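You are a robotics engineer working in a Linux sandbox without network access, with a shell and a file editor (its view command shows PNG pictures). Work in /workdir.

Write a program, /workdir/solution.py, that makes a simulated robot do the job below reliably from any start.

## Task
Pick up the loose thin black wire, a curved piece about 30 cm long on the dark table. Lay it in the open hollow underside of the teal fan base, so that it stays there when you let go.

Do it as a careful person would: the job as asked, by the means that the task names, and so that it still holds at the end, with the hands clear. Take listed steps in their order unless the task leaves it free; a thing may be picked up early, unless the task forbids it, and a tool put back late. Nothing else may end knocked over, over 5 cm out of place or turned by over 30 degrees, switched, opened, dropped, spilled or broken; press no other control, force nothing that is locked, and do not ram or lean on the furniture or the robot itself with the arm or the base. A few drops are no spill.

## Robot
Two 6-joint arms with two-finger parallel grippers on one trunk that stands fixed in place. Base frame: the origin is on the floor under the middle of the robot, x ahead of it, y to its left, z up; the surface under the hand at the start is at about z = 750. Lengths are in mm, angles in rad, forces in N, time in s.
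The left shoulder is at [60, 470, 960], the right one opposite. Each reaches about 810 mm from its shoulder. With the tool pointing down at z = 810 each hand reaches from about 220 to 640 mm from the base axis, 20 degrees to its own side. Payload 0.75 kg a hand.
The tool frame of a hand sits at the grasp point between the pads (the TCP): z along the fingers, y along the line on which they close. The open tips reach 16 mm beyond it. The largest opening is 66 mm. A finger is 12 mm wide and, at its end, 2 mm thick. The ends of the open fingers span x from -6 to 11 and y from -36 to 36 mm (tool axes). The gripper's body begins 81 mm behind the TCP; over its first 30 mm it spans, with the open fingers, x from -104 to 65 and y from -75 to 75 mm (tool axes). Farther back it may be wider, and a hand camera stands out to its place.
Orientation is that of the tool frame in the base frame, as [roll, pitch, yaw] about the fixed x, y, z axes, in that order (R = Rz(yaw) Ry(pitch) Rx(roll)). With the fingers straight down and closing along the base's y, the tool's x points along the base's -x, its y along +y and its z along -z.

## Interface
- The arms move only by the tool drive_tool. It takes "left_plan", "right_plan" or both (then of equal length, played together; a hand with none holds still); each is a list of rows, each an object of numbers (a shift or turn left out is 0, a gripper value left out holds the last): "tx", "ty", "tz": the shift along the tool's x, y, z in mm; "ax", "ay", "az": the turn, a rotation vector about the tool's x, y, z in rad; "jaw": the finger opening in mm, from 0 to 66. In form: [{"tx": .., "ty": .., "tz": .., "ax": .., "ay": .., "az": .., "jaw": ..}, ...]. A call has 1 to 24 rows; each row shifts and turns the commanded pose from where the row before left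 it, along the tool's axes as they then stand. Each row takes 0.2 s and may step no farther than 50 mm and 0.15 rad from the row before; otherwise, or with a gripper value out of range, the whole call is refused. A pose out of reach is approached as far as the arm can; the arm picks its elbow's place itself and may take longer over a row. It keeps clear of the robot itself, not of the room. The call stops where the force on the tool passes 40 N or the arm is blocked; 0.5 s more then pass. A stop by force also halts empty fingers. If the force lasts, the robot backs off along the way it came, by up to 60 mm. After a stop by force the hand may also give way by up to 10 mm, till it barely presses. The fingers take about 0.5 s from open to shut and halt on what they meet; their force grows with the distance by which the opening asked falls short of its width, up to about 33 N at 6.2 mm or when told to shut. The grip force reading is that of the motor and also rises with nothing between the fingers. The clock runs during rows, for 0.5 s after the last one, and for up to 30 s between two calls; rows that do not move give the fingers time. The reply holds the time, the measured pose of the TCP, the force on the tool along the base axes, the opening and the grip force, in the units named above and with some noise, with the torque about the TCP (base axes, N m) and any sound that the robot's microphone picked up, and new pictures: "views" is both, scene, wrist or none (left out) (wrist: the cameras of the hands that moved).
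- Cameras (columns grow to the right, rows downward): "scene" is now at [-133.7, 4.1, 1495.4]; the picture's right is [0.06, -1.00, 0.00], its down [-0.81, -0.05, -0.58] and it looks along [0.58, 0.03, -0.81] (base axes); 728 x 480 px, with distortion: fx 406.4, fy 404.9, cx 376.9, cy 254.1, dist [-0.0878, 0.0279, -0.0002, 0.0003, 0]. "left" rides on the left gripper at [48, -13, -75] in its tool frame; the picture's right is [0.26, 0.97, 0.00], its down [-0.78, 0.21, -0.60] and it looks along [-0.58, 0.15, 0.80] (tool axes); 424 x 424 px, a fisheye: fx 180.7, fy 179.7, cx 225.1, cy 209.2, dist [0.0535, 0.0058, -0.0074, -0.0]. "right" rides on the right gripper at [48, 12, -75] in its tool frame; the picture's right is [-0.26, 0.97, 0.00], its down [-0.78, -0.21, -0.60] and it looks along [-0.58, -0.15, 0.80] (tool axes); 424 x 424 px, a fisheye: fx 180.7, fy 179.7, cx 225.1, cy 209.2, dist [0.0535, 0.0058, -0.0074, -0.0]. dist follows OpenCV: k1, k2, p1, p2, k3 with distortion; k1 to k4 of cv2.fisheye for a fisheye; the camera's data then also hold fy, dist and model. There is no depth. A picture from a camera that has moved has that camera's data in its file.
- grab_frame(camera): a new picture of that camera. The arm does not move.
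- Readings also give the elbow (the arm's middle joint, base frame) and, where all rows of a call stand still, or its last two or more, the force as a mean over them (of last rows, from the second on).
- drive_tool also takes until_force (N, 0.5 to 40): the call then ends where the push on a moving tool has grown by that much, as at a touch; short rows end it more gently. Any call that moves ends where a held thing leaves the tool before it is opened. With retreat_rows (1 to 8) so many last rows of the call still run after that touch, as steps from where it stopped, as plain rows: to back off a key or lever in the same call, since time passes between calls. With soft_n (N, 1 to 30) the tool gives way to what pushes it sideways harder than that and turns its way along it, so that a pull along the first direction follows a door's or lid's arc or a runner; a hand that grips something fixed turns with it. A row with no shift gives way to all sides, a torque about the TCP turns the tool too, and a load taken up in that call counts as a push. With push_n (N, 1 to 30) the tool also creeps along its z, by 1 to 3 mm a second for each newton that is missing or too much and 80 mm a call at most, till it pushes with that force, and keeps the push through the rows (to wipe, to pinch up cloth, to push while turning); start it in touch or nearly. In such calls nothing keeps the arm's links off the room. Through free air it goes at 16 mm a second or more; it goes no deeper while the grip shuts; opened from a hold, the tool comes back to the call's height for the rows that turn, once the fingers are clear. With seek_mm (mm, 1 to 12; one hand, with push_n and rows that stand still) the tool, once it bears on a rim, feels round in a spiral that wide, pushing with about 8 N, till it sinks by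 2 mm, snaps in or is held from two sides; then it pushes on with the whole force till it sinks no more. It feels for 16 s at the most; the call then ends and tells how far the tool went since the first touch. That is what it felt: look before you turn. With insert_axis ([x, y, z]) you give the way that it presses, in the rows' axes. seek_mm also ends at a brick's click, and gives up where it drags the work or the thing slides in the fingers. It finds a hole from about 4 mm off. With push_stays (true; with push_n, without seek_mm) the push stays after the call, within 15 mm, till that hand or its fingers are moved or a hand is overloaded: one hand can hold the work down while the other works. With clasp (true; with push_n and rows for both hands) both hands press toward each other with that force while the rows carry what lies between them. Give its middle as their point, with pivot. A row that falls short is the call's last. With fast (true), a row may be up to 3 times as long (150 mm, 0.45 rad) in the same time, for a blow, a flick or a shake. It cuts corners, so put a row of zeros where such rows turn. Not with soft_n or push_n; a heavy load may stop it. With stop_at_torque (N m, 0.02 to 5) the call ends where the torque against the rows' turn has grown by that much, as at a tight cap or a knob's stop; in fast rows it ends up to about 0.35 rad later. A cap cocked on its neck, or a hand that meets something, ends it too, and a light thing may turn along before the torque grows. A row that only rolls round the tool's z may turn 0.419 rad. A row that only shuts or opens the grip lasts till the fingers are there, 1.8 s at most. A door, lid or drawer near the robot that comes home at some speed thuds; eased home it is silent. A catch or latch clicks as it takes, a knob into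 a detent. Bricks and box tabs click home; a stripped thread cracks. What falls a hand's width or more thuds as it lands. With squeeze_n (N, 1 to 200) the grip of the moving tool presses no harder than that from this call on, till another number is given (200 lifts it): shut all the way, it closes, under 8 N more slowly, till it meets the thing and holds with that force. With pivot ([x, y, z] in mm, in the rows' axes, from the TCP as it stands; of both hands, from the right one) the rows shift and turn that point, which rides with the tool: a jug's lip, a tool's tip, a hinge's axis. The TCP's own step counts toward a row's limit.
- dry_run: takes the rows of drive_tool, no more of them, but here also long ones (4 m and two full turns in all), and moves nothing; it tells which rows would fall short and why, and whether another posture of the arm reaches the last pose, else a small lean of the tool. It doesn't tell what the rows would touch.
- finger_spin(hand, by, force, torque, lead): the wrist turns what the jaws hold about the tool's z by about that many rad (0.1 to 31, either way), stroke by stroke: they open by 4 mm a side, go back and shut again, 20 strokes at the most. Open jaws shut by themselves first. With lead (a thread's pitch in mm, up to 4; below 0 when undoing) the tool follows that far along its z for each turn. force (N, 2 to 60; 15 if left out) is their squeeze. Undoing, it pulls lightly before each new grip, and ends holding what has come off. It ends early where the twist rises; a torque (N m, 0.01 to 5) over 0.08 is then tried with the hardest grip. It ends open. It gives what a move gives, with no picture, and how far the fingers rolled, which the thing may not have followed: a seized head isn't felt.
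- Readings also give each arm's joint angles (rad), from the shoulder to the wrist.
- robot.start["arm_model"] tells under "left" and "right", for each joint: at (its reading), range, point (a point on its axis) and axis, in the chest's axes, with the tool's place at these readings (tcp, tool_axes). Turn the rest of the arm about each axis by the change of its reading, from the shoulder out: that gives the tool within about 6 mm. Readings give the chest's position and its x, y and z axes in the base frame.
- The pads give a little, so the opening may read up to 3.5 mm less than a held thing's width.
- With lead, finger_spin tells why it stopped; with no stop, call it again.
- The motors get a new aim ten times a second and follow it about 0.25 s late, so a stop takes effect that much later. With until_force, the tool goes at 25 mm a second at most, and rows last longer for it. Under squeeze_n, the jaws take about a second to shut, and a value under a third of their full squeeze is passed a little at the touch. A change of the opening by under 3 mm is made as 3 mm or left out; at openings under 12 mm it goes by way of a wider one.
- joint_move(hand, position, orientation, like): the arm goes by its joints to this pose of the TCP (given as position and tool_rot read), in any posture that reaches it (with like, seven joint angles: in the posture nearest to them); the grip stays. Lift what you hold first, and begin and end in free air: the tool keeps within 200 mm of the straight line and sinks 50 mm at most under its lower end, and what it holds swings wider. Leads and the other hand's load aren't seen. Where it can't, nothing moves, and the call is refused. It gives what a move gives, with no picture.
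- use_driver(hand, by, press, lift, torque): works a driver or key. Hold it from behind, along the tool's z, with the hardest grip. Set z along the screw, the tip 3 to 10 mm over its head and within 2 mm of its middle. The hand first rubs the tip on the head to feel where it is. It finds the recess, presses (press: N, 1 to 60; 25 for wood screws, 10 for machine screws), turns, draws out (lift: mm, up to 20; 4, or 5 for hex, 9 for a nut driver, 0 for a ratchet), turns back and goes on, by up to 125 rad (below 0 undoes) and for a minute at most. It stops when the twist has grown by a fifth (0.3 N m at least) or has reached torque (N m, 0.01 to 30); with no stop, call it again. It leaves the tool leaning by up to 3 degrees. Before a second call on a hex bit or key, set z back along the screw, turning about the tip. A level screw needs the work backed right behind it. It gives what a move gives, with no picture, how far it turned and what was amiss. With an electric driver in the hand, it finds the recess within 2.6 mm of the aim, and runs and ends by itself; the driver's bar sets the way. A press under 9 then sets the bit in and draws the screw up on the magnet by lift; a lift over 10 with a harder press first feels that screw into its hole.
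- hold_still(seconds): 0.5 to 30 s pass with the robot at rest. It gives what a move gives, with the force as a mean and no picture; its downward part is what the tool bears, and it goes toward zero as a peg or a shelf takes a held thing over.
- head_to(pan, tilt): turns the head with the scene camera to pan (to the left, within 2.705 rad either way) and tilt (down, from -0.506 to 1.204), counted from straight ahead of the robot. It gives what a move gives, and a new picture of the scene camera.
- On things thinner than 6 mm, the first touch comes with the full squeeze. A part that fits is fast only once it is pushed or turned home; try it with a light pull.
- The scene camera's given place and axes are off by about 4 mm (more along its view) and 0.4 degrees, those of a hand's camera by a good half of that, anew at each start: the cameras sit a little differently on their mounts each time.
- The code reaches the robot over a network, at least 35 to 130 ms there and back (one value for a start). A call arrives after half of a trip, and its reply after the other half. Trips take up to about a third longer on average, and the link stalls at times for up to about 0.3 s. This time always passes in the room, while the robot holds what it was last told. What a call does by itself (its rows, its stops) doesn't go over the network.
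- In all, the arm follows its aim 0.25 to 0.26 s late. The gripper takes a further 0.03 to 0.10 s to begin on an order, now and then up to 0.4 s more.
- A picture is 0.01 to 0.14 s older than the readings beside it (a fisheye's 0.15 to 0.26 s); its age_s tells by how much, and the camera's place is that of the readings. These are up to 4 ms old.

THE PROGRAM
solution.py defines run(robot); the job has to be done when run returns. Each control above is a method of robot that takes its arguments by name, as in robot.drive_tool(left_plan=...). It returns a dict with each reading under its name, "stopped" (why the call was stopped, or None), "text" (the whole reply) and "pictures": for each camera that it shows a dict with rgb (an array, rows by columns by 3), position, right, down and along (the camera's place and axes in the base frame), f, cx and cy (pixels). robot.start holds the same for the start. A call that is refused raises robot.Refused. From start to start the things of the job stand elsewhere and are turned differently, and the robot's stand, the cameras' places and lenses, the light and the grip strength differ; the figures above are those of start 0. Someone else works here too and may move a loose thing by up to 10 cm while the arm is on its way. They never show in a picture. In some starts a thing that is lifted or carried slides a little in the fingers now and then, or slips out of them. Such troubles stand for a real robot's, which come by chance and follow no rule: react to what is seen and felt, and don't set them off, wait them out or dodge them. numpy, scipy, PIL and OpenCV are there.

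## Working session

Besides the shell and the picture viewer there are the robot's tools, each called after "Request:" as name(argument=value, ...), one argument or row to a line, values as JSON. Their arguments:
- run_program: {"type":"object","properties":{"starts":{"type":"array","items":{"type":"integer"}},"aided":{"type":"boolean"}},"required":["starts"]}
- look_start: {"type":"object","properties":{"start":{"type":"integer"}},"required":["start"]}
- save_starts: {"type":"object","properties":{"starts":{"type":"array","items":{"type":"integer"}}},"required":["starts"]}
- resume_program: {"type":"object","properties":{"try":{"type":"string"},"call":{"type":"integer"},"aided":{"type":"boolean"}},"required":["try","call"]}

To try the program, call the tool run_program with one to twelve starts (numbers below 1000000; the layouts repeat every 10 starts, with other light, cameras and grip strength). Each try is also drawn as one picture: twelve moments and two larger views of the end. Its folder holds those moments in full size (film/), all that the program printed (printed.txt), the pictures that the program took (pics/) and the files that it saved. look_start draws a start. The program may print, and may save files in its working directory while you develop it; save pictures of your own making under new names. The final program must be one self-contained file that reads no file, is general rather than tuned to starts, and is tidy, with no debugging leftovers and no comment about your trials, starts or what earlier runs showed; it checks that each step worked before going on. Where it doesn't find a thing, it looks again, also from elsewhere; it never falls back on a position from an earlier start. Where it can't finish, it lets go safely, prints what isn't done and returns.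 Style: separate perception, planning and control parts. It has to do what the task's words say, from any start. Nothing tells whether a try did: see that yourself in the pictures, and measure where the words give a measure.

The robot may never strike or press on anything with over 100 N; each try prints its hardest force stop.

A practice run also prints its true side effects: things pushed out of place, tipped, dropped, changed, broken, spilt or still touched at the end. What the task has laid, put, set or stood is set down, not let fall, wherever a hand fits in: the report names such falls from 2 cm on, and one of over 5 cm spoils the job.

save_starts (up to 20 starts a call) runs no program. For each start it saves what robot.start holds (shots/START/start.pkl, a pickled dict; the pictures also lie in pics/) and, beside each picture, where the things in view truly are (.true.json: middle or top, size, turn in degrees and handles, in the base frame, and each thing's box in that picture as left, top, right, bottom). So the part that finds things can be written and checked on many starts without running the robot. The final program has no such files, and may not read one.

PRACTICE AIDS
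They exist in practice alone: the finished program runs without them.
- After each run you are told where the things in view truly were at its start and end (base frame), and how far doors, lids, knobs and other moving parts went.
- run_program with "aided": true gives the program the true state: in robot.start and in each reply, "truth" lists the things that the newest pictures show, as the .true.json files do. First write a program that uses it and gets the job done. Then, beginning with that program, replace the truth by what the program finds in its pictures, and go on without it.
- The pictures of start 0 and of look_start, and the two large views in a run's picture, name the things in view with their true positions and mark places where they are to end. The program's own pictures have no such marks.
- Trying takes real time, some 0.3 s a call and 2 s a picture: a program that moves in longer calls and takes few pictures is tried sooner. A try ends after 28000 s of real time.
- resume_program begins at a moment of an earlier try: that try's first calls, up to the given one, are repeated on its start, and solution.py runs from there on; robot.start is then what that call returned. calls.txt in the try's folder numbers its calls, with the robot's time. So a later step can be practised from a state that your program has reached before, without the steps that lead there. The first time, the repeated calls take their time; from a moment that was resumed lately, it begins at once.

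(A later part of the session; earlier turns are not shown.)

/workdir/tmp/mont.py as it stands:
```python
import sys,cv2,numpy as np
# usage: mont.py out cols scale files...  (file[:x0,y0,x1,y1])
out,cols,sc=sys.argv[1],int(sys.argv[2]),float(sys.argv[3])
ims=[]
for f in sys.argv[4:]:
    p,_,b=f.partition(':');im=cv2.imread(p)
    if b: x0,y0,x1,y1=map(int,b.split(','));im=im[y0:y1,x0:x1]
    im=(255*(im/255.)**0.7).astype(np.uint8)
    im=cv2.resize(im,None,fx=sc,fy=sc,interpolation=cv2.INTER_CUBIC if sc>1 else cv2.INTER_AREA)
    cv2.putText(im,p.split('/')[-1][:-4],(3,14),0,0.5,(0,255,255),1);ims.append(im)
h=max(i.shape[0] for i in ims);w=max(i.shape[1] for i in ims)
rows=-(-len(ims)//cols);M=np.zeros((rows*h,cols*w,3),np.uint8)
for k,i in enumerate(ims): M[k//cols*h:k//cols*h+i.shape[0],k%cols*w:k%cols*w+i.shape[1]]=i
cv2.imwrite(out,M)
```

View /workdir/tmp/m.png

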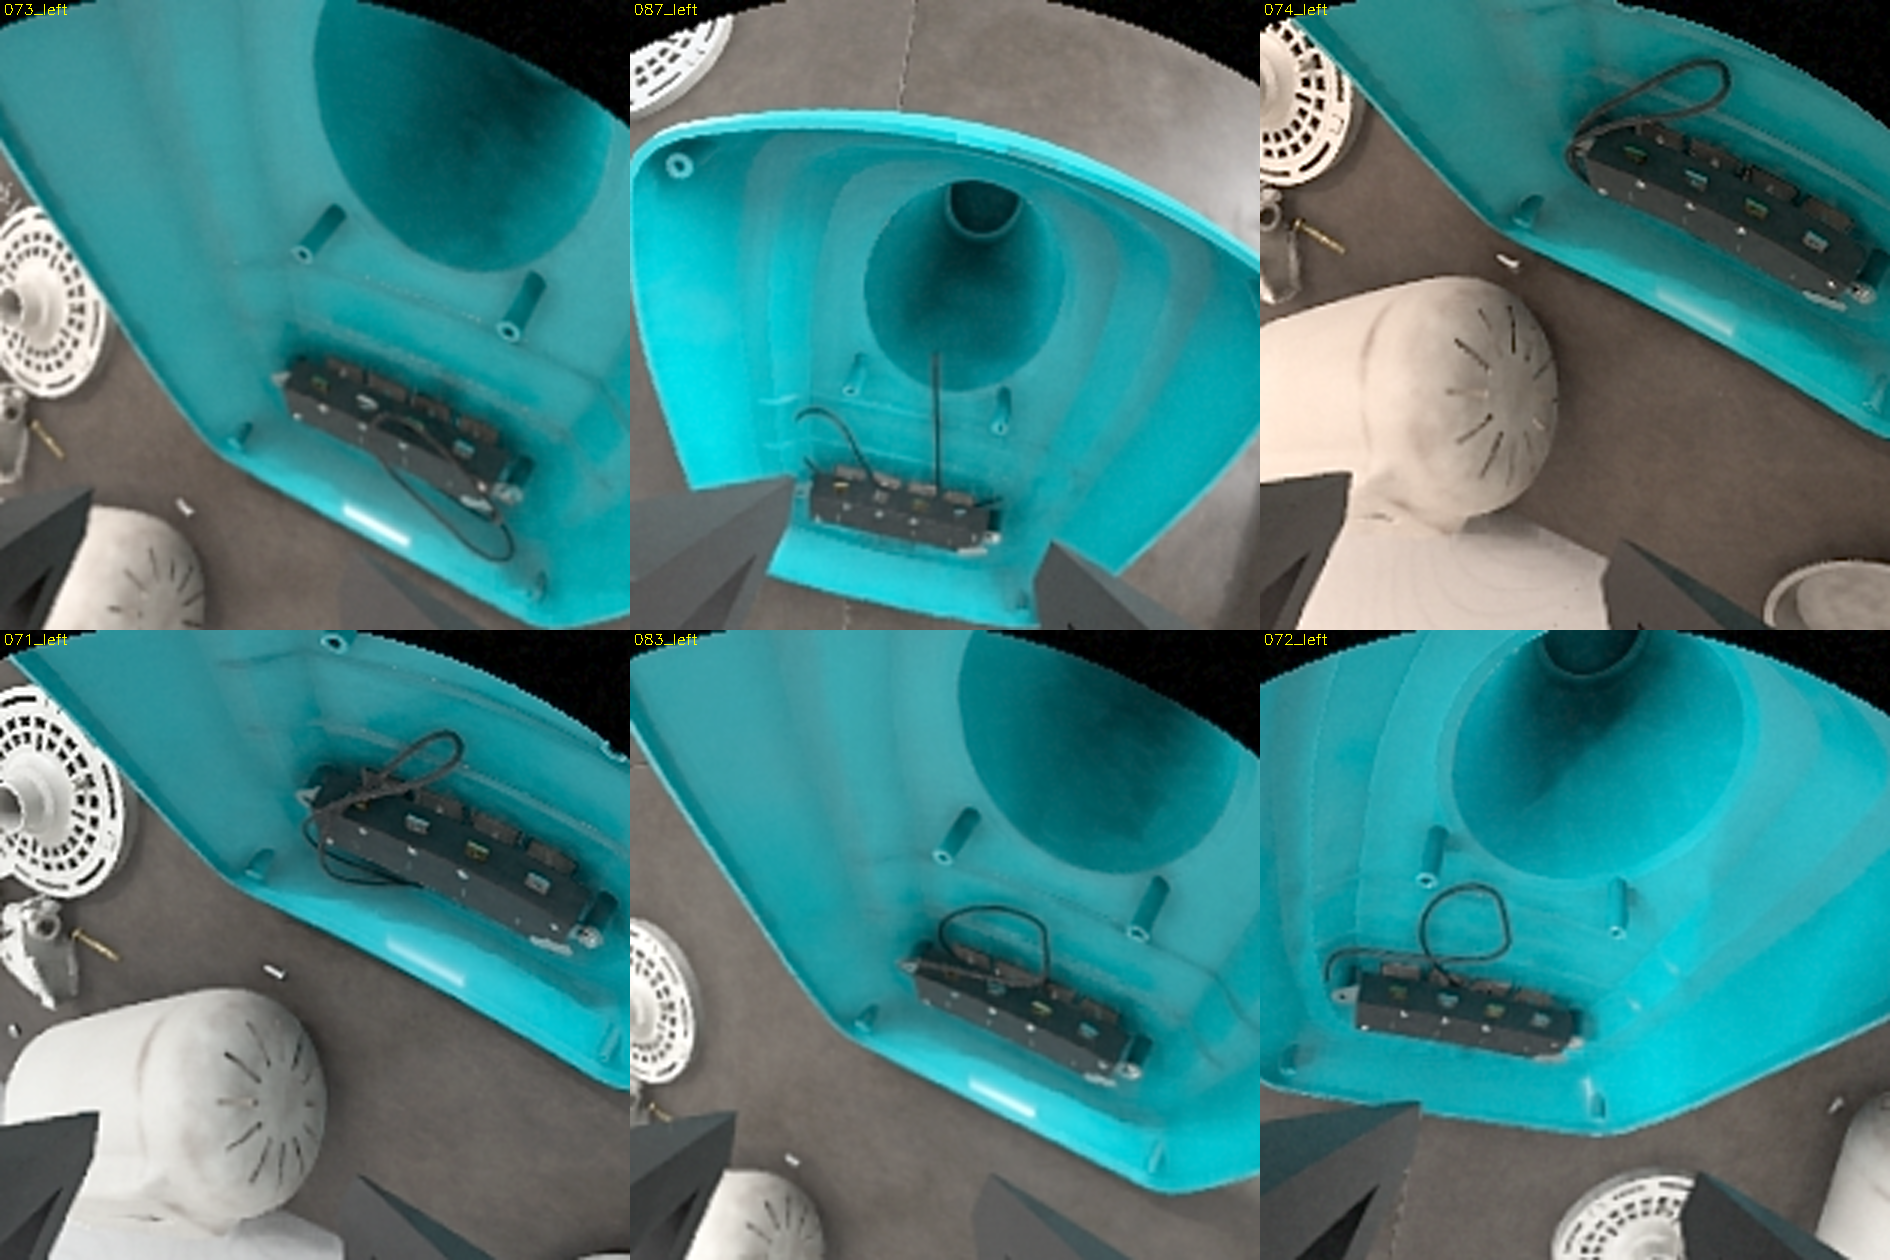

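Request:
run_program(
  starts=[2160,3161,4162,5163,6164,7165,8166,9167,10168,11169],
)

```text
start 2160: the program ran to its end; ended at 103 s after 73 calls; force stops 0; side effects: none; picture: runs/046_start2160/film.png
truly, at the start (base frame, mm): black wire middle [250.0, 233.0, 751.0]; fan base middle [562.0, 151.0, 785.0], turned -7.0 degrees; yellow screwdriver middle [574.0, -418.0, 758.0], turned -51.0 degrees; capacitor middle [619.0, -442.0, 761.0], turned -14.0 degrees; capacitor lead middle [678.0, -436.0, 755.0]; pliers middle [321.0, 642.0, 758.0], turned 0.0 degrees; guard nut middle [703.0, -525.0, 757.0], turned -90.0 degrees; insulating tape middle [490.0, 610.0, 759.0], turned -90.0 degrees; white motor lead middle [700.0, -334.0, 762.0]; yellow motor lead middle [698.0, -333.0, 758.0]; bottom plate middle [721.0, -642.0, 798.0], turned -83.0 degrees; red motor lead middle [708.0, -336.0, 758.0]; rear guard middle [704.0, -687.0, 815.0], turned -90.0 degrees
truly, at the end (base frame, mm): black wire middle [651.0, 122.0, 783.0]; fan base middle [562.0, 151.0, 785.0], turned -7.0 degrees; yellow screwdriver middle [574.0, -418.0, 758.0], turned -51.0 degrees; pliers middle [321.0, 642.0, 758.0], turned 0.0 degrees; capacitor middle [619.0, -442.0, 761.0], turned -14.0 degrees; insulating tape middle [490.0, 610.0, 759.0], turned -90.0 degrees; capacitor lead middle [678.0, -436.0, 755.0]; guard nut middle [703.0, -525.0, 757.0], turned -90.0 degrees; white motor lead middle [700.0, -334.0, 762.0]; yellow motor lead middle [698.0, -333.0, 758.0]; blue motor lead middle [700.0, -339.0, 754.0]; bottom plate middle [721.0, -642.0, 798.0], turned -83.0 degrees; paint brush middle [560.0, 705.0, 757.0], turned 7.0 degrees; rear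 guard middle [704.0, -687.0, 815.0], turned -90.0 degrees
truly, parts that move: low key slides from 0 (shut) to 6 (open) mm: -0 at the start, -0 to -0 on the way, -0 at the end; off key slides from 0 (shut) to 6 (open) mm: -0 at the start, -0 to -0 on the way, -0 at the end; medium key slides from 0 (shut) to 6 (open) mm: -0 at the start, -0 to -0 on the way, -0 at the end; high key slides from 0 (shut) to 6 (open) mm: -0 at the start, -0 to -0 on the way, -0 at the end

start 3161: the program ran to its end; ended at 118 s after 76 calls; force stops 0; side effects: none; picture: runs/046_start3161/film.png
truly, at the start (base frame, mm): black wire middle [300.0, 183.0, 751.0]; fan base middle [535.0, 103.0, 785.0], turned 172.0 degrees; speed switch middle [449.0, 119.0, 789.0], turned 172.0 degrees; pliers middle [371.0, 592.0, 758.0], turned 0.0 degrees; insulating tape middle [540.0, 560.0, 759.0], turned -90.0 degrees
truly, at the end (base frame, mm): black wire middle [445.0, 101.0, 776.0]; fan base middle [535.0, 103.0, 785.0], turned 172.0 degrees; pliers middle [371.0, 592.0, 758.0], turned 0.0 degrees; insulating tape middle [540.0, 560.0, 759.0], turned -90.0 degrees; yellow screwdriver middle [624.0, -468.0, 758.0], turned -51.0 degrees; paint brush middle [610.0, 655.0, 757.0], turned 7.0 degrees; capacitor middle [669.0, -492.0, 761.0], turned -14.0 degrees
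truly, parts that move: medium key slides from 0 (shut) to 6 (open) mm: -0 at the start, -0 to -0 on the way, -0 at the end; high key slides from 0 (shut) to 6 (open) mm: -0 at the start, -0 to -0 on the way, -0 at the end

start 4162: the program ran to its end; ended at 117 s after 70 calls; force stops 0; side effects: none; picture: runs/046_start4162/film.png
truly, at the start (base frame, mm): black wire middle [300.0, 233.0, 751.0]; fan base middle [474.0, 188.0, 785.0], turned -176.0 degrees; yellow screwdriver middle [624.0, -418.0, 758.0], turned -51.0 degrees; capacitor middle [669.0, -442.0, 761.0], turned -14.0 degrees; speed switch middle [387.0, 186.0, 789.0], turned -176.0 degrees
truly, at the end (base frame, mm): black wire middle [400.0, 198.0, 797.0]; fan base middle [474.0, 188.0, 785.0], turned -176.0 degrees; yellow screwdriver middle [624.0, -418.0, 758.0], turned -51.0 degrees; pliers middle [371.0, 642.0, 758.0], turned 0.0 degrees; insulating tape middle [540.0, 610.0, 759.0], turned -90.0 degrees; capacitor middle [669.0, -442.0, 761.0], turned -14.0 degrees; high key middle [398.0, 215.0, 770.0], slid to -0.0 (shut 0.0, open 6.0); speed switch middle [387.0, 186.0, 789.0], turned -176.0 degrees; medium key middle [400.0, 196.0, 770.0], slid to -0.0 (shut 0.0, open 6.0)
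truly, parts that move: medium key slides from 0 (shut) to 6 (open) mm: -0 at the start, -0 to -0 on the way, -0 at the end; off key slides from 0 (shut) to 6 (open) mm: -0 at the start, -0 to -0 on the way, -0 at the end; high key slides from 0 (shut) to 6 (open) mm: -0 at the start, -0 to -0 on the way, -0 at the end

start 5163: the program ran to its end; ended at 98 s after 65 calls; force stops 0; side effects: none; picture: runs/046_start5163/film.png
truly, at the start (base frame, mm): black wire middle [300.0, 183.0, 751.0]; fan base middle [547.0, 141.0, 785.0], turned -176.0 degrees; speed switch middle [460.0, 138.0, 789.0], turned -176.0 degrees
truly, at the end (base frame, mm): black wire middle [455.0, 141.0, 775.0]; fan base middle [547.0, 141.0, 785.0], turned -176.0 degrees; pliers middle [371.0, 592.0, 758.0], turned 0.0 degrees; insulating tape middle [540.0, 560.0, 759.0], turned -90.0 degrees; yellow screwdriver middle [624.0, -468.0, 758.0], turned -51.0 degrees; paint brush middle [610.0, 655.0, 757.0], turned 7.0 degrees; capacitor middle [669.0, -492.0, 761.0], turned -14.0 degrees
truly, parts that move: low key slides from 0 (shut) to 6 (open) mm: -0 at the start, -0 to -0 on the way, -0 at the end; medium key slides from 0 (shut) to 6 (open) mm: -0 at the start, -0 to -0 on the way, -0 at the end; off key slides from 0 (shut) to 6 (open) mm: -0 at the start, -0 to -0 on the way, -0 at the end; high key slides from 0 (shut) to 6 (open) mm: -0 at the start, -0 to -0 on the way, -0 at the end

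start 6164: the program ran to its end; ended at 96 s after 66 calls; force stops 0; side effects: none; picture: runs/046_start6164/film.png
truly, at the start (base frame, mm): black wire middle [250.0, 233.0, 751.0]; fan base middle [544.0, 145.0, 785.0], turned -11.0 degrees; yellow screwdriver middle [574.0, -418.0, 758.0], turned -51.0 degrees; capacitor middle [619.0, -442.0, 761.0], turned -14.0 degrees; insulating tape middle [490.0, 610.0, 759.0], turned -90.0 degrees; pliers middle [321.0, 642.0, 758.0], turned 0.0 degrees; guard nut middle [703.0, -525.0, 757.0], turned -90.0 degrees; bottom plate middle [721.0, -642.0, 798.0], turned -83.0 degrees; rear guard middle [704.0, -687.0, 815.0], turned -90.0 degrees; paint brush middle [560.0, 705.0, 757.0], turned 7.0 degrees; swing knob middle [616.0, -185.0, 758.0], turned -95.0 degrees
truly, at the end (base frame, mm): black wire middle [678.0, 84.0, 763.0]; fan base middle [544.0, 145.0, 785.0], turned -11.0 degrees; yellow screwdriver middle [574.0, -418.0, 758.0], turned -51.0 degrees; pliers middle [321.0, 642.0, 758.0], turned 0.0 degrees; capacitor middle [619.0, -442.0, 761.0], turned -14.0 degrees; insulating tape middle [490.0, 610.0, 759.0], turned -90.0 degrees; capacitor lead middle [678.0, -436.0, 755.0]; guard nut middle [703.0, -525.0, 757.0], turned -90.0 degrees; white motor lead middle [700.0, -334.0, 762.0]; yellow motor lead middle [698.0, -333.0, 758.0]; blue motor lead middle [700.0, -339.0, 754.0]; bottom plate middle [721.0, -642.0, 798.0], turned -83.0 degrees; paint brush middle [560.0, 705.0, 757.0], turned 7.0 degrees; rear guard middle [704.0, -687.0, 815.0], turned -90.0 degrees; swing knob middle [616.0, -185.0, 758.0], turned -95.0 degrees
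truly, parts that move: low key slides from 0 (shut) to 6 (open) mm: -0 at the start, -0 to -0 on the way, -0 at the end; off key slides from 0 (shut) to 6 (open) mm: -0 at the start, -0 to -0 on the way, -0 at the end; medium key slides from 0 (shut) to 6 (open) mm: -0 at the start, -0 to -0 on the way, -0 at the end; high key slides from 0 (shut) to 6 (open) mm: -0 at the start, -0 to -0 on the way, -0 at the end
Not done: the wire is not known to lie in the fan base, because a piece too short to be gripped hangs over the rim.

start 7165: the program ran to its end; ended at 149 s after 94 calls; force stops 0; side effects: none; picture: runs/046_start7165/film.png
truly, at the start (base frame, mm): black wire middle [250.0, 233.0, 751.0]; fan base middle [481.0, 188.0, 785.0], turned 166.0 degrees; yellow screwdriver middle [574.0, -418.0, 758.0], turned -51.0 degrees; capacitor middle [619.0, -442.0, 761.0], turned -14.0 degrees; capacitor lead middle [678.0, -436.0, 755.0]; speed switch middle [397.0, 212.0, 789.0], turned 166.0 degrees; guard nut middle [703.0, -525.0, 757.0], turned -90.0 degrees; white motor lead middle [700.0, -334.0, 762.0]; yellow motor lead middle [698.0, -333.0, 758.0]; bottom plate middle [721.0, -642.0, 798.0], turned -83.0 degrees; rear guard middle [704.0, -687.0, 815.0], turned -90.0 degrees
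truly, at the end (base frame, mm): black wire middle [394.0, 200.0, 779.0]; fan base middle [481.0, 188.0, 785.0], turned 166.0 degrees; yellow screwdriver middle [574.0, -418.0, 758.0], turned -51.0 degrees; pliers middle [321.0, 642.0, 758.0], turned 0.0 degrees; capacitor middle [619.0, -442.0, 761.0], turned -14.0 degrees; insulating tape middle [490.0, 610.0, 759.0], turned -90.0 degrees; high key middle [417.0, 236.0, 770.0], slid to -0.0 (shut 0.0, open 6.0); speed switch middle [397.0, 212.0, 789.0], turned 166.0 degrees; medium key middle [412.0, 218.0, 770.0], slid to -0.0 (shut 0.0, open 6.0); guard nut middle [703.0, -525.0, 757.0], turned -90.0 degrees; low key middle [408.0, 200.0, 770.0], slid to -0.0 (shut 0.0, open 6.0); white motor lead middle [700.0, -334.0, 762.0]; yellow motor lead middle [698.0, -333.0, 758.0]; paint brush middle [560.0, 705.0, 757.0], turned 7.0 degrees; off key middle [404.0, 182.0, 770.0], slid to -0.0 (shut 0.0, open 6.0); bottom plate middle [721.0, -642.0, 798.0], turned -83.0 degrees
truly, parts that move: low key slides from 0 (shut) to 6 (open) mm: -0 at the start, -0 to -0 on the way, -0 at the end; medium key slides from 0 (shut) to 6 (open) mm: -0 at the start, -0 to -0 on the way, -0 at the end; off key slides from 0 (shut) to 6 (open) mm: -0 at the start, -0 to -0 on the way, -0 at the end; high key slides from 0 (shut) to 6 (open) mm: -0 at the start, -0 to -0 on the way, -0 at the end

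start 8166: the program ran to its end; ended at 111 s after 76 calls; force stops 0; side effects: none; picture: runs/046_start8166/film.png
truly, at the start (base frame, mm): black wire middle [250.0, 183.0, 751.0]; fan base middle [476.0, 138.0, 785.0], turned -7.0 degrees; pliers middle [321.0, 592.0, 758.0], turned 0.0 degrees; insulating tape middle [490.0, 560.0, 759.0], turned -90.0 degrees
truly, at the end (base frame, mm): black wire middle [567.0, 114.0, 784.0]; fan base middle [476.0, 138.0, 785.0], turned -7.0 degrees; pliers middle [321.0, 592.0, 758.0], turned 0.0 degrees; insulating tape middle [490.0, 560.0, 759.0], turned -90.0 degrees; yellow screwdriver middle [574.0, -468.0, 758.0], turned -51.0 degrees; capacitor middle [619.0, -492.0, 761.0], turned -14.0 degrees; paint brush middle [560.0, 655.0, 757.0], turned 7.0 degrees
truly, parts that move: low key slides from 0 (shut) to 6 (open) mm: -0 at the start, -0 to -0 on the way, -0 at the end; off key slides from 0 (shut) to 6 (open) mm: -0 at the start, -0 to -0 on the way, -0 at the end; medium key slides from 0 (shut) to 6 (open) mm: -0 at the start, -0 to -0 on the way, -0 at the end; high key slides from 0 (shut) to 6 (open) mm: -0 at the start, -0 to -0 on the way, -0 at the end

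start 9167: the program ran to its end; ended at 125 s after 81 calls; force stops 0; side effects: none; picture: runs/046_start9167/film.png
truly, at the start (base frame, mm): black wire middle [250.0, 183.0, 751.0]; fan base middle [428.0, 46.0, 785.0], turned 83.0 degrees; speed switch middle [442.0, 132.0, 789.0], turned 83.0 degrees
truly, at the end (base frame, mm): black wire middle [444.0, 104.0, 797.0]; fan base middle [428.0, 46.0, 785.0], turned 83.0 degrees; pliers middle [321.0, 592.0, 758.0], turned 0.0 degrees; insulating tape middle [490.0, 560.0, 759.0], turned -90.0 degrees; yellow screwdriver middle [574.0, -468.0, 758.0], turned -51.0 degrees; capacitor middle [619.0, -492.0, 761.0], turned -14.0 degrees; paint brush middle [560.0, 655.0, 757.0], turned 7.0 degrees

start 10168: the program ran to its end; ended at 116 s after 72 calls; force stops 0; side effects: none; picture: runs/046_start10168/film.png
truly, at the start (base frame, mm): black wire middle [250.0, 283.0, 751.0]; fan base middle [473.0, 180.0, 785.0], turned -89.0 degrees; speed switch middle [471.0, 92.0, 789.0], turned -89.0 degrees; front cover middle [628.0, -44.0, 765.0], turned -74.0 degrees
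truly, at the end (base frame, mm): black wire middle [486.0, 108.0, 790.0]; fan base middle [473.0, 180.0, 785.0], turned -89.0 degrees; pliers middle [321.0, 692.0, 758.0], turned 0.0 degrees; insulating tape middle [490.0, 660.0, 759.0], turned -90.0 degrees; yellow screwdriver middle [574.0, -368.0, 758.0], turned -51.0 degrees; capacitor middle [619.0, -392.0, 761.0], turned -14.0 degrees
truly, parts that move: low key slides from 0 (shut) to 6 (open) mm: -0 at the start, -0 to -0 on the way, -0 at the end; high key slides from 0 (shut) to 6 (open) mm: -0 at the start, -0 to -0 on the way, -0 at the end; off key slides from 0 (shut) to 6 (open) mm: -0 at the start, -0 to -0 on the way, -0 at the end; medium key slides from 0 (shut) to 6 (open) mm: -0 at the start, -0 to -0 on the way, -0 at the end; crank wheel turns from 0 (shut) to 360 (open) degrees: 0 at the start, 0 to 0 on the way, 0 at the end

start 11169: the program ran to its end; ended at 105 s after 69 calls; force stops 0; side effects: none; picture: runs/046_start11169/film.png
truly, at the start (base frame, mm): black wire middle [250.0, 283.0, 751.0]; fan base middle [516.0, 193.0, 785.0], turned 3.0 degrees; yellow screwdriver middle [574.0, -368.0, 758.0], turned -51.0 degrees; capacitor middle [619.0, -392.0, 761.0], turned -14.0 degrees; capacitor lead middle [679.0, -404.0, 755.0]; guard nut middle [703.0, -475.0, 757.0], turned -90.0 degrees; rear guard middle [704.0, -637.0, 815.0], turned -90.0 degrees; bottom plate middle [721.0, -592.0, 798.0], turned -83.0 degrees; front guard middle [704.0, -637.0, 786.0], turned -90.0 degrees
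truly, at the end (base frame, mm): black wire middle [601.0, 178.0, 782.0]; fan base middle [516.0, 193.0, 785.0], turned 3.0 degrees; yellow screwdriver middle [574.0, -368.0, 758.0], turned -51.0 degrees; capacitor middle [619.0, -392.0, 761.0], turned -14.0 degrees; pliers middle [321.0, 692.0, 758.0], turned 0.0 degrees; insulating tape middle [490.0, 660.0, 759.0], turned -90.0 degrees; capacitor lead middle [678.0, -386.0, 755.0]; guard nut middle [703.0, -475.0, 757.0], turned -90.0 degrees; rear guard middle [704.0, -637.0, 815.0], turned -90.0 degrees; bottom plate middle [721.0, -592.0, 798.0], turned -83.0 degrees; front guard middle [704.0, -637.0, 786.0], turned -90.0 degrees; white motor lead middle [700.0, -284.0, 762.0]
truly, parts that move: off key slides from 0 (shut) to 6 (open) mm: -0 at the start, -0 to -0 on the way, -0 at the end; low key slides from 0 (shut) to 6 (open) mm: -0 at the start, -0 to -0 on the way, -0 at the end; medium key slides from 0 (shut) to 6 (open) mm: -0 at the start, -0 to -0 on the way, -0 at the end; high key slides from 0 (shut) to 6 (open) mm: -0 at the start, -0 to -0 on the way, -0 at the end
```

```bash
cd /workdir && cat src/c_wire.py src/d_more.py | head -300
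```

```text
# ---- The wire ------------------------------------------------------------------------

def line_kernels(count=16, length=3.5):
    """For each direction: a short line segment as a filter, and the unit step across it."""
    rows, columns = np.mgrid[-9:10, -9:10]
    for angle in np.arange(count) * np.pi / count:
        c, s = np.cos(angle), np.sin(angle)
        kernel = np.exp(-0.5 * (((columns * c + rows * s) / length) ** 2
                                + ((rows * c - columns * s) / 0.6) ** 2))
        yield (kernel / kernel.sum()).astype(np.float32), np.array([-s, c])


def shifted(image, step):
    move = np.array([[1, 0, -step[0]], [0, 1, -step[1]]], np.float32)
    return cv2.warpAffine(image, move, image.shape[1::-1], borderMode=cv2.BORDER_REPLICATE)


def dark_ridges(grey, ground, flank=3.0, length=3.5):
    """The crests of thin dark lines that have ground on both sides. Returns for each pixel how
    much darker than its brighter-lit sides it is (as a logarithm; 0 off a crest), and the
    scatter of that figure on bare ground."""
    level = np.log(grey + 5.0)
    ground = ground.astype(np.float32)
    contrast = np.zeros_like(level)
    crest = np.zeros(level.shape, bool)
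    for kernel, across in line_kernels(length=length):
        line = cv2.filter2D(level, -1, kernel)
        sides = shifted(line, flank * across), shifted(line, -flank * across)
        depth = np.minimum(*sides) - line - 0.5 * np.abs(sides[0] - sides[1])
        on_ground = np.minimum(shifted(ground, (flank + 1) * across), shifted(ground, -(flank + 1) * across))
        better = (depth > contrast) & (on_ground > 0.5)
        lowest = (line <= shifted(line, across)) & (line <= shifted(line, -across))
        contrast[better], crest[better] = depth[better], lowest[better]
    bare = ground > 0
    ripple = (line - 0.5 * (sides[0] + sides[1]))[bare]
    noise = 1.48 * np.median(np.abs(ripple)) if bare.any() else 1.0
    return contrast * crest, noise


def without_rules(contrast, weak, length):
    """Wipe out the long straight lines: they are edges and seams of the furniture."""
    crests = cv2.dilate((contrast > 1.5 * weak).astype(np.uint8), np.ones((2, 2), np.uint8))
    rules = cv2.HoughLinesP(crests, 1, np.pi / 720, int(0.8 * length), minLineLength=length, maxLineGap=4)
    contrast = contrast.copy()
    for x0, y0, x1, y1 in [] if rules is None else rules.reshape(-1, 4).tolist():
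        cv2.line(contrast, (x0, y0), (x1, y1), 0.0, 5)
    return contrast


def strands(contrast, weak, strong, gap):
    """Group crest pixels into strands. Yields (pixels, longest path through them, contrast)."""
    labels, count = ndimage.label(contrast > weak, np.ones((3, 3)))
    sizes = np.bincount(labels.ravel(), minlength=count + 1)
    peaks = np.bincount(labels[contrast > strong], minlength=count + 1)
    rows, columns = np.nonzero(((sizes >= 6) & (peaks > 0))[labels] & (labels > 0))
    if len(rows) < 2:
        return
    pixels = np.column_stack([columns, rows]).astype(float)
    pairs = cKDTree(pixels).query_pairs(gap, output_type="ndarray")
    steps = np.linalg.norm(pixels[pairs[:, 0]] - pixels[pairs[:, 1]], axis=1)
    graph = sparse.csr_matrix((steps ** 1.5, pairs.T), shape=(len(pixels),) * 2)
    count, group = csgraph.connected_components(graph, directed=False)
    for members in (np.flatnonzero(group == g) for g in range(count)):
        if len(members) < 10:
            continue
        far = members[csgraph.dijkstra(graph, False, members[0])[members].argmax()]
        distance, before = csgraph.dijkstra(graph, False, far, return_predecessors=True)
        path = [members[distance[members].argmax()]]
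        while path[-1] != far:
            path.append(before[path[-1]])
        line = ndimage.gaussian_filter1d(pixels[path], 2.0, axis=0, mode="nearest")
        yield pixels[members], line, float(np.mean(contrast[rows[members], columns[members]]))


def length_of(line):
    return float(np.linalg.norm(np.diff(line, axis=0), axis=1).sum())


# line: its course from end to end; points: all that is seen of it; worth: how much of its length
# lies on open table, which tells it from the seams and shadows of other things.
Wire = namedtuple("Wire", "line points contrast worth")


def table_ground(rgb, valid):
    """Where a plan view shows the dark table top, and where it is also bare all round."""
    smooth = cv2.medianBlur(rgb.astype(np.uint8), 9).astype(np.float32) + 5.0
    level = np.log(smooth.mean(2))
    warmth = np.log(smooth[..., 0] / smooth[..., 2])
    green = np.log(smooth[..., 1] / np.sqrt(smooth[..., 0] * smooth[..., 2]))
    ground = valid & (np.abs(warmth) < 0.5) & (np.abs(green) < 0.15)
    if ground.sum() < 200:
        return ground, ground
    usual = np.median(level[ground])
    ground &= (level < usual + 0.55) & (level > usual - 0.9)
    glint = np.log(cv2.GaussianBlur(rgb.max(2), (0, 0), 0.8) + 5.0) - np.log(smooth.max(2))
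    disc = cv2.getStructuringElement(cv2.MORPH_ELLIPSE, (13, 13))
    uneven = cv2.morphologyEx(level, cv2.MORPH_GRADIENT, disc) > 0.3
    flaws = valid & (~ground | (glint > 0.1 + 4.5 * np.median(np.abs(glint[ground]))))
    return ground, ~uneven & (cv2.dilate(flaws.astype(np.uint8), disc) == 0)


def heading_out(line):
    """The direction in which a line runs out at its last point."""
    return unit(line[-1] - line[max(len(line) - 6, 0)])


def joined(wires, gap):
    """Join strands that continue one another: a glint hides a short stretch of the wire."""
    wires = list(wires)
    while True:
        links = []
        for (i, first), (j, second) in combinations(enumerate(wires), 2):
            if max(first.contrast, second.contrast) > 2.2 * min(first.contrast, second.contrast):
                continue
            for a, b in product((first.line, first.line[::-1]), (second.line, second.line[::-1])):
                jump = b[-1] - a[-1]
                distance = np.linalg.norm(jump)
                in_line = min(heading_out(a) @ jump, -heading_out(b) @ jump) > 0.85 * distance - 2.0
                if distance < gap and in_line and heading_out(a) @ heading_out(b) < -0.5:
                    links.append((distance, i, j, np.vstack([a, b[::-1]])))
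        if not links:
            return wires
        _, i, j, line = min(links, key=lambda link: link[0])
        second, first = wires.pop(j), wires.pop(i)
        contrast = np.average([first.contrast, second.contrast], weights=[len(first.line), len(second.line)])
        wires.append(Wire(resample(line, 3.0), np.vstack([first.points, second.points]), contrast,
                          first.worth + second.worth))


def wires_on_table(view, low, high, cell):
    """Thin dark strands on the table between two corners, the most wire-like first.
    They are sought in a plan view with this cell size."""
    plan = grid(np.arange(low[0], high[0], cell), [0], [TABLE_Z + 1.0])[None] \
        + grid([0], np.arange(low[1], high[1], cell), [0])[:, None]
    pixels = view.project(plan).astype(np.float32)
    rgb = cv2.remap(view.rgb, pixels, None, cv2.INTER_CUBIC).clip(0, 255)
    valid = cv2.erode(cv2.remap(view.clear, pixels, None, cv2.INTER_NEAREST), np.ones((3, 3))) > 0
    ground, bare = table_ground(rgb, valid)
    contrast, noise = dark_ridges(rgb.mean(2), ground)

    def lift(cells):
        return np.column_stack([np.asarray(low[:2]) + cell * cells, np.full(len(cells), TABLE_Z + 1.0)])

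    weak = max(2.2 * noise, 0.03)
    wires = []
    for cells, line, depth in strands(without_rules(contrast * valid, weak, 230.0 / cell), weak, 1.7 * weak, 6.0):
        line = resample(lift(line), 3.0)
        length = length_of(line)
        bow = np.linalg.svd(line - line.mean(0), compute_uv=False)[1] / np.sqrt(len(line))
        if bow < 0.004 * length or length > 1.4 * WIRE_LENGTH:
            continue        # an edge or a seam of the table
        on_bare = bare[cells[:, 1].astype(int), cells[:, 0].astype(int)].mean()
        bushy = cell * len(cells) > 2.6 * length
        wires.append(Wire(line, lift(cells), depth, length * on_bare * (0.4 if bushy else 1.0)))
    return sorted(joined(wires, 32.0), key=lambda wire: -wire.worth * min(wire.contrast, 0.15))


def distance_to(wire, points):
    """How near a strand comes to these points, seen from above."""
    return cKDTree(wire.line[:, :2]).query(np.asarray(points)[:, :2])[0].min()


def likeness(wire):
    """How sure a strand is to be the wire: seams and scratches are fainter."""
    return min(wire.worth, 150.0) * (min(wire.contrast, 0.16) - 0.05)


def is_plain(wire):
    return likeness(wire) > 5.5 and wire.contrast > 0.095


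def likely_course(view, wires):
    """Where the wire may run on the table: the best strand, the like strands near it, and their
    ends carried on where they pass out of view. None if no strand is like a wire."""
    if not wires or wires[0].worth < 45.0 or wires[0].contrast < 0.07:
        return None
    best = wires[0]
    lines = [wire.line for wire in wires if wire.worth > 30.0 and wire.contrast > 0.65 * best.contrast
             and distance_to(wire, best.line) < 130.0]
    missing = np.clip(WIRE_LENGTH - sum(map(length_of, lines)), 0.0, 120.0)
    onward = [end[-1] + np.linspace(0.0, 0.6 * missing, 8)[:, None] * heading_out(end)
              for line in lines for end in (line, line[::-1])
              if not view.shows(end[-1:] + 15.0 * heading_out(end))[0]]
    return np.vstack(lines + onward)


def wire_shift(view, wire, place, reach, cell):
    """How far a view shows the traced wire from where it was taken to lie at this place.
    None if the view does not show that wire there."""
    found = [near.points for near in wires_on_table(view, place - reach - 20.0, place + reach + 20.0, cell)
             if near.contrast > 0.4 * wire.contrast]
    distance = np.linalg.norm(wire.line - place, axis=1)
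    expected = wire.line[(distance < reach) & view.shows(wire.line)]
    if not found or len(expected) < 10:
        return None
    found = np.vstack(found)
    tree, shift = cKDTree(found), np.zeros(3)
    distance = np.linalg.norm(expected - place, axis=1)
    for tolerance in (20.0, 14.0, 9.0, 6.0, 6.0):
        gap, index = tree.query(expected + shift)
        weight = (gap < tolerance) / (100.0 + distance ** 2)
        if not weight.any():
            return None
        shift = np.average(found[index] - expected, axis=0, weights=weight)
    return shift if np.mean(gap < 4.0 + 0.06 * distance) > 0.6 else None


def strand_at_tip(grey, pixel):
    """How plainly a thin dark strand starts at a fingertip in a picture of the hand's own camera:
    its mean contrast along the best track away from the tip."""
    half = 56
    column, row = np.round(pixel).astype(int)
    grey = grey[row - half:row + half, column - half:column + half]
    ridges = np.maximum(*(dark_ridges(grey, np.ones_like(grey), flank)[0] for flank in (3.0, 5.0)))
    rows = ndimage.maximum_filter1d(np.minimum(ridges, 0.2), 2, axis=1)[half - 8:half - 44:-1]
    best = np.where(np.abs(np.arange(2 * half) - half) < 14, 0.0, -np.inf)
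    for line in rows:
        best = ndimage.maximum_filter1d(best, 3) + line
    return best.max() / len(rows)


def darkened(before, after):
    """A grey picture of what is dark in the second of two views from one place, and was not
    in the first. The arm may have crept by a few pixels between them."""
    darkest = ndimage.minimum_filter(cv2.GaussianBlur(before.rgb.mean(2), (0, 0), 0.8), 7)
    return 100.0 * np.minimum((after.rgb.mean(2) + 10.0) / (darkest + 10.0), 1.0)


def view_past(picture, bodies):
    """A view with the robot's own parts marked as hiding the room."""
    view = View(picture)
    for corners in bodies:
        ahead = (corners - view.position) @ view.axes[2]
        if ahead.max() > 20.0:
            view.hide(corners)
    return view


def hand_offset(view, base, tip):
    """How the hand truly stands to the fan base, against its readings, from its own camera:
    a shift and a turn about the fingertips. None if the picture does not confirm the base."""
    def posed(x):
        return view.moved(tip, x[:3], Rotation.from_rotvec(x[3:] / 100.0).as_matrix()), base

    prior = np.array([0.15, 0.15, 0.25, 0.35, 0.35, 0.35])
    x, in_view, match = fit_contour(posed, np.zeros(6), prior, (22, 14, 8, 5, 3))
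    if in_view < 0.18 or match < 0.65 or np.linalg.norm(x[:3]) > 35.0 or np.linalg.norm(x[3:]) > 16.0:
        return None
    return x[:3], Rotation.from_rotvec(x[3:] / 100.0).as_matrix()


def hangs_over_rim(view, base, tip):
    """Whether the hand's camera shows a dark strand that runs out across the edge of the low wall."""
    offset = hand_offset(view, base, tip)
    if offset is not None:
        view = view.moved(tip, *offset)
    rim, wall = np.hsplit(resample(np.hstack(tray_rings(400)[:2, np.arange(-80, 80)]), 1.0), 2)
    band = base.place(rim + np.arange(1.5, 6.0)[:, None, None] * unit(wall - rim))
    green = np.log(view.sample(view.rgb[..., 1], view.project(band)) + 10.0)
    dips = (ndimage.grey_closing(green, (1, 9)) - green) * ndimage.minimum_filter1d(view.shows(band), 17, axis=1)
    track = dips[0]
    for row in dips[1:]:
        track = np.minimum(ndimage.maximum_filter1d(track, 5), row)
    return track.max() > 0.18
```

```bash
cd /workdir && export OMP_NUM_THREADS=1 OPENBLAS_NUM_THREADS=1 && cat tmp/ends2.py | head -40; python3 tmp/ends2.py 046; cp tmp/m.png tmp/m1.png; ls runs/046_start6164/pics | grep png | tr '\n' ' '; P=runs/046_start6164/pics; python3 tmp/mont.py tmp/m2.png 3 2.5 $(for f in $(ls $P/*_left.png | tail -6); do echo $f:150,0,380,230; done)
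```

```text
"""One tile a try: the head's view where the hollow faces the robot, else the hand's."""
import sys,glob,os,cv2,numpy as np
sys.path.insert(0,'/workdir/tmp');import ends as E
t=[]
for d in sorted(glob.glob(f'runs/{sys.argv[1]}_start*')):
    s=int(d.split('start')[-1]);b=E.B[s%10];base=E.S.Base(b[0],b[1],np.radians(b[2]))
    f=sorted(glob.glob(d+('/pics/*_scene.png' if np.cos(base.yaw)<0.5 else '/pics/*_left.png')))[-1]
    im=E.crop(f,base,320);cv2.putText(im,f'{s} {os.path.basename(f)[:-4]}',(4,16),0,.55,(0,255,255),1);t.append(im)
while len(t)%5: t.append(np.zeros_like(t[0]))
cv2.imwrite('tmp/m.png',np.vstack([np.hstack(t[i:i+5]) for i in range(0,len(t),5)]))
000_left.png 000_right.png 000_scene.png 001_scene.png 002_scene.png 003_scene.png 004_scene.png 007_left.png 016_scene.png 018_left.png 020_left.png 032_scene.png 042_left.png 049_left.png 066_left.png 068_left.png 069_left.png 070_left.png 078_scene.png 
```

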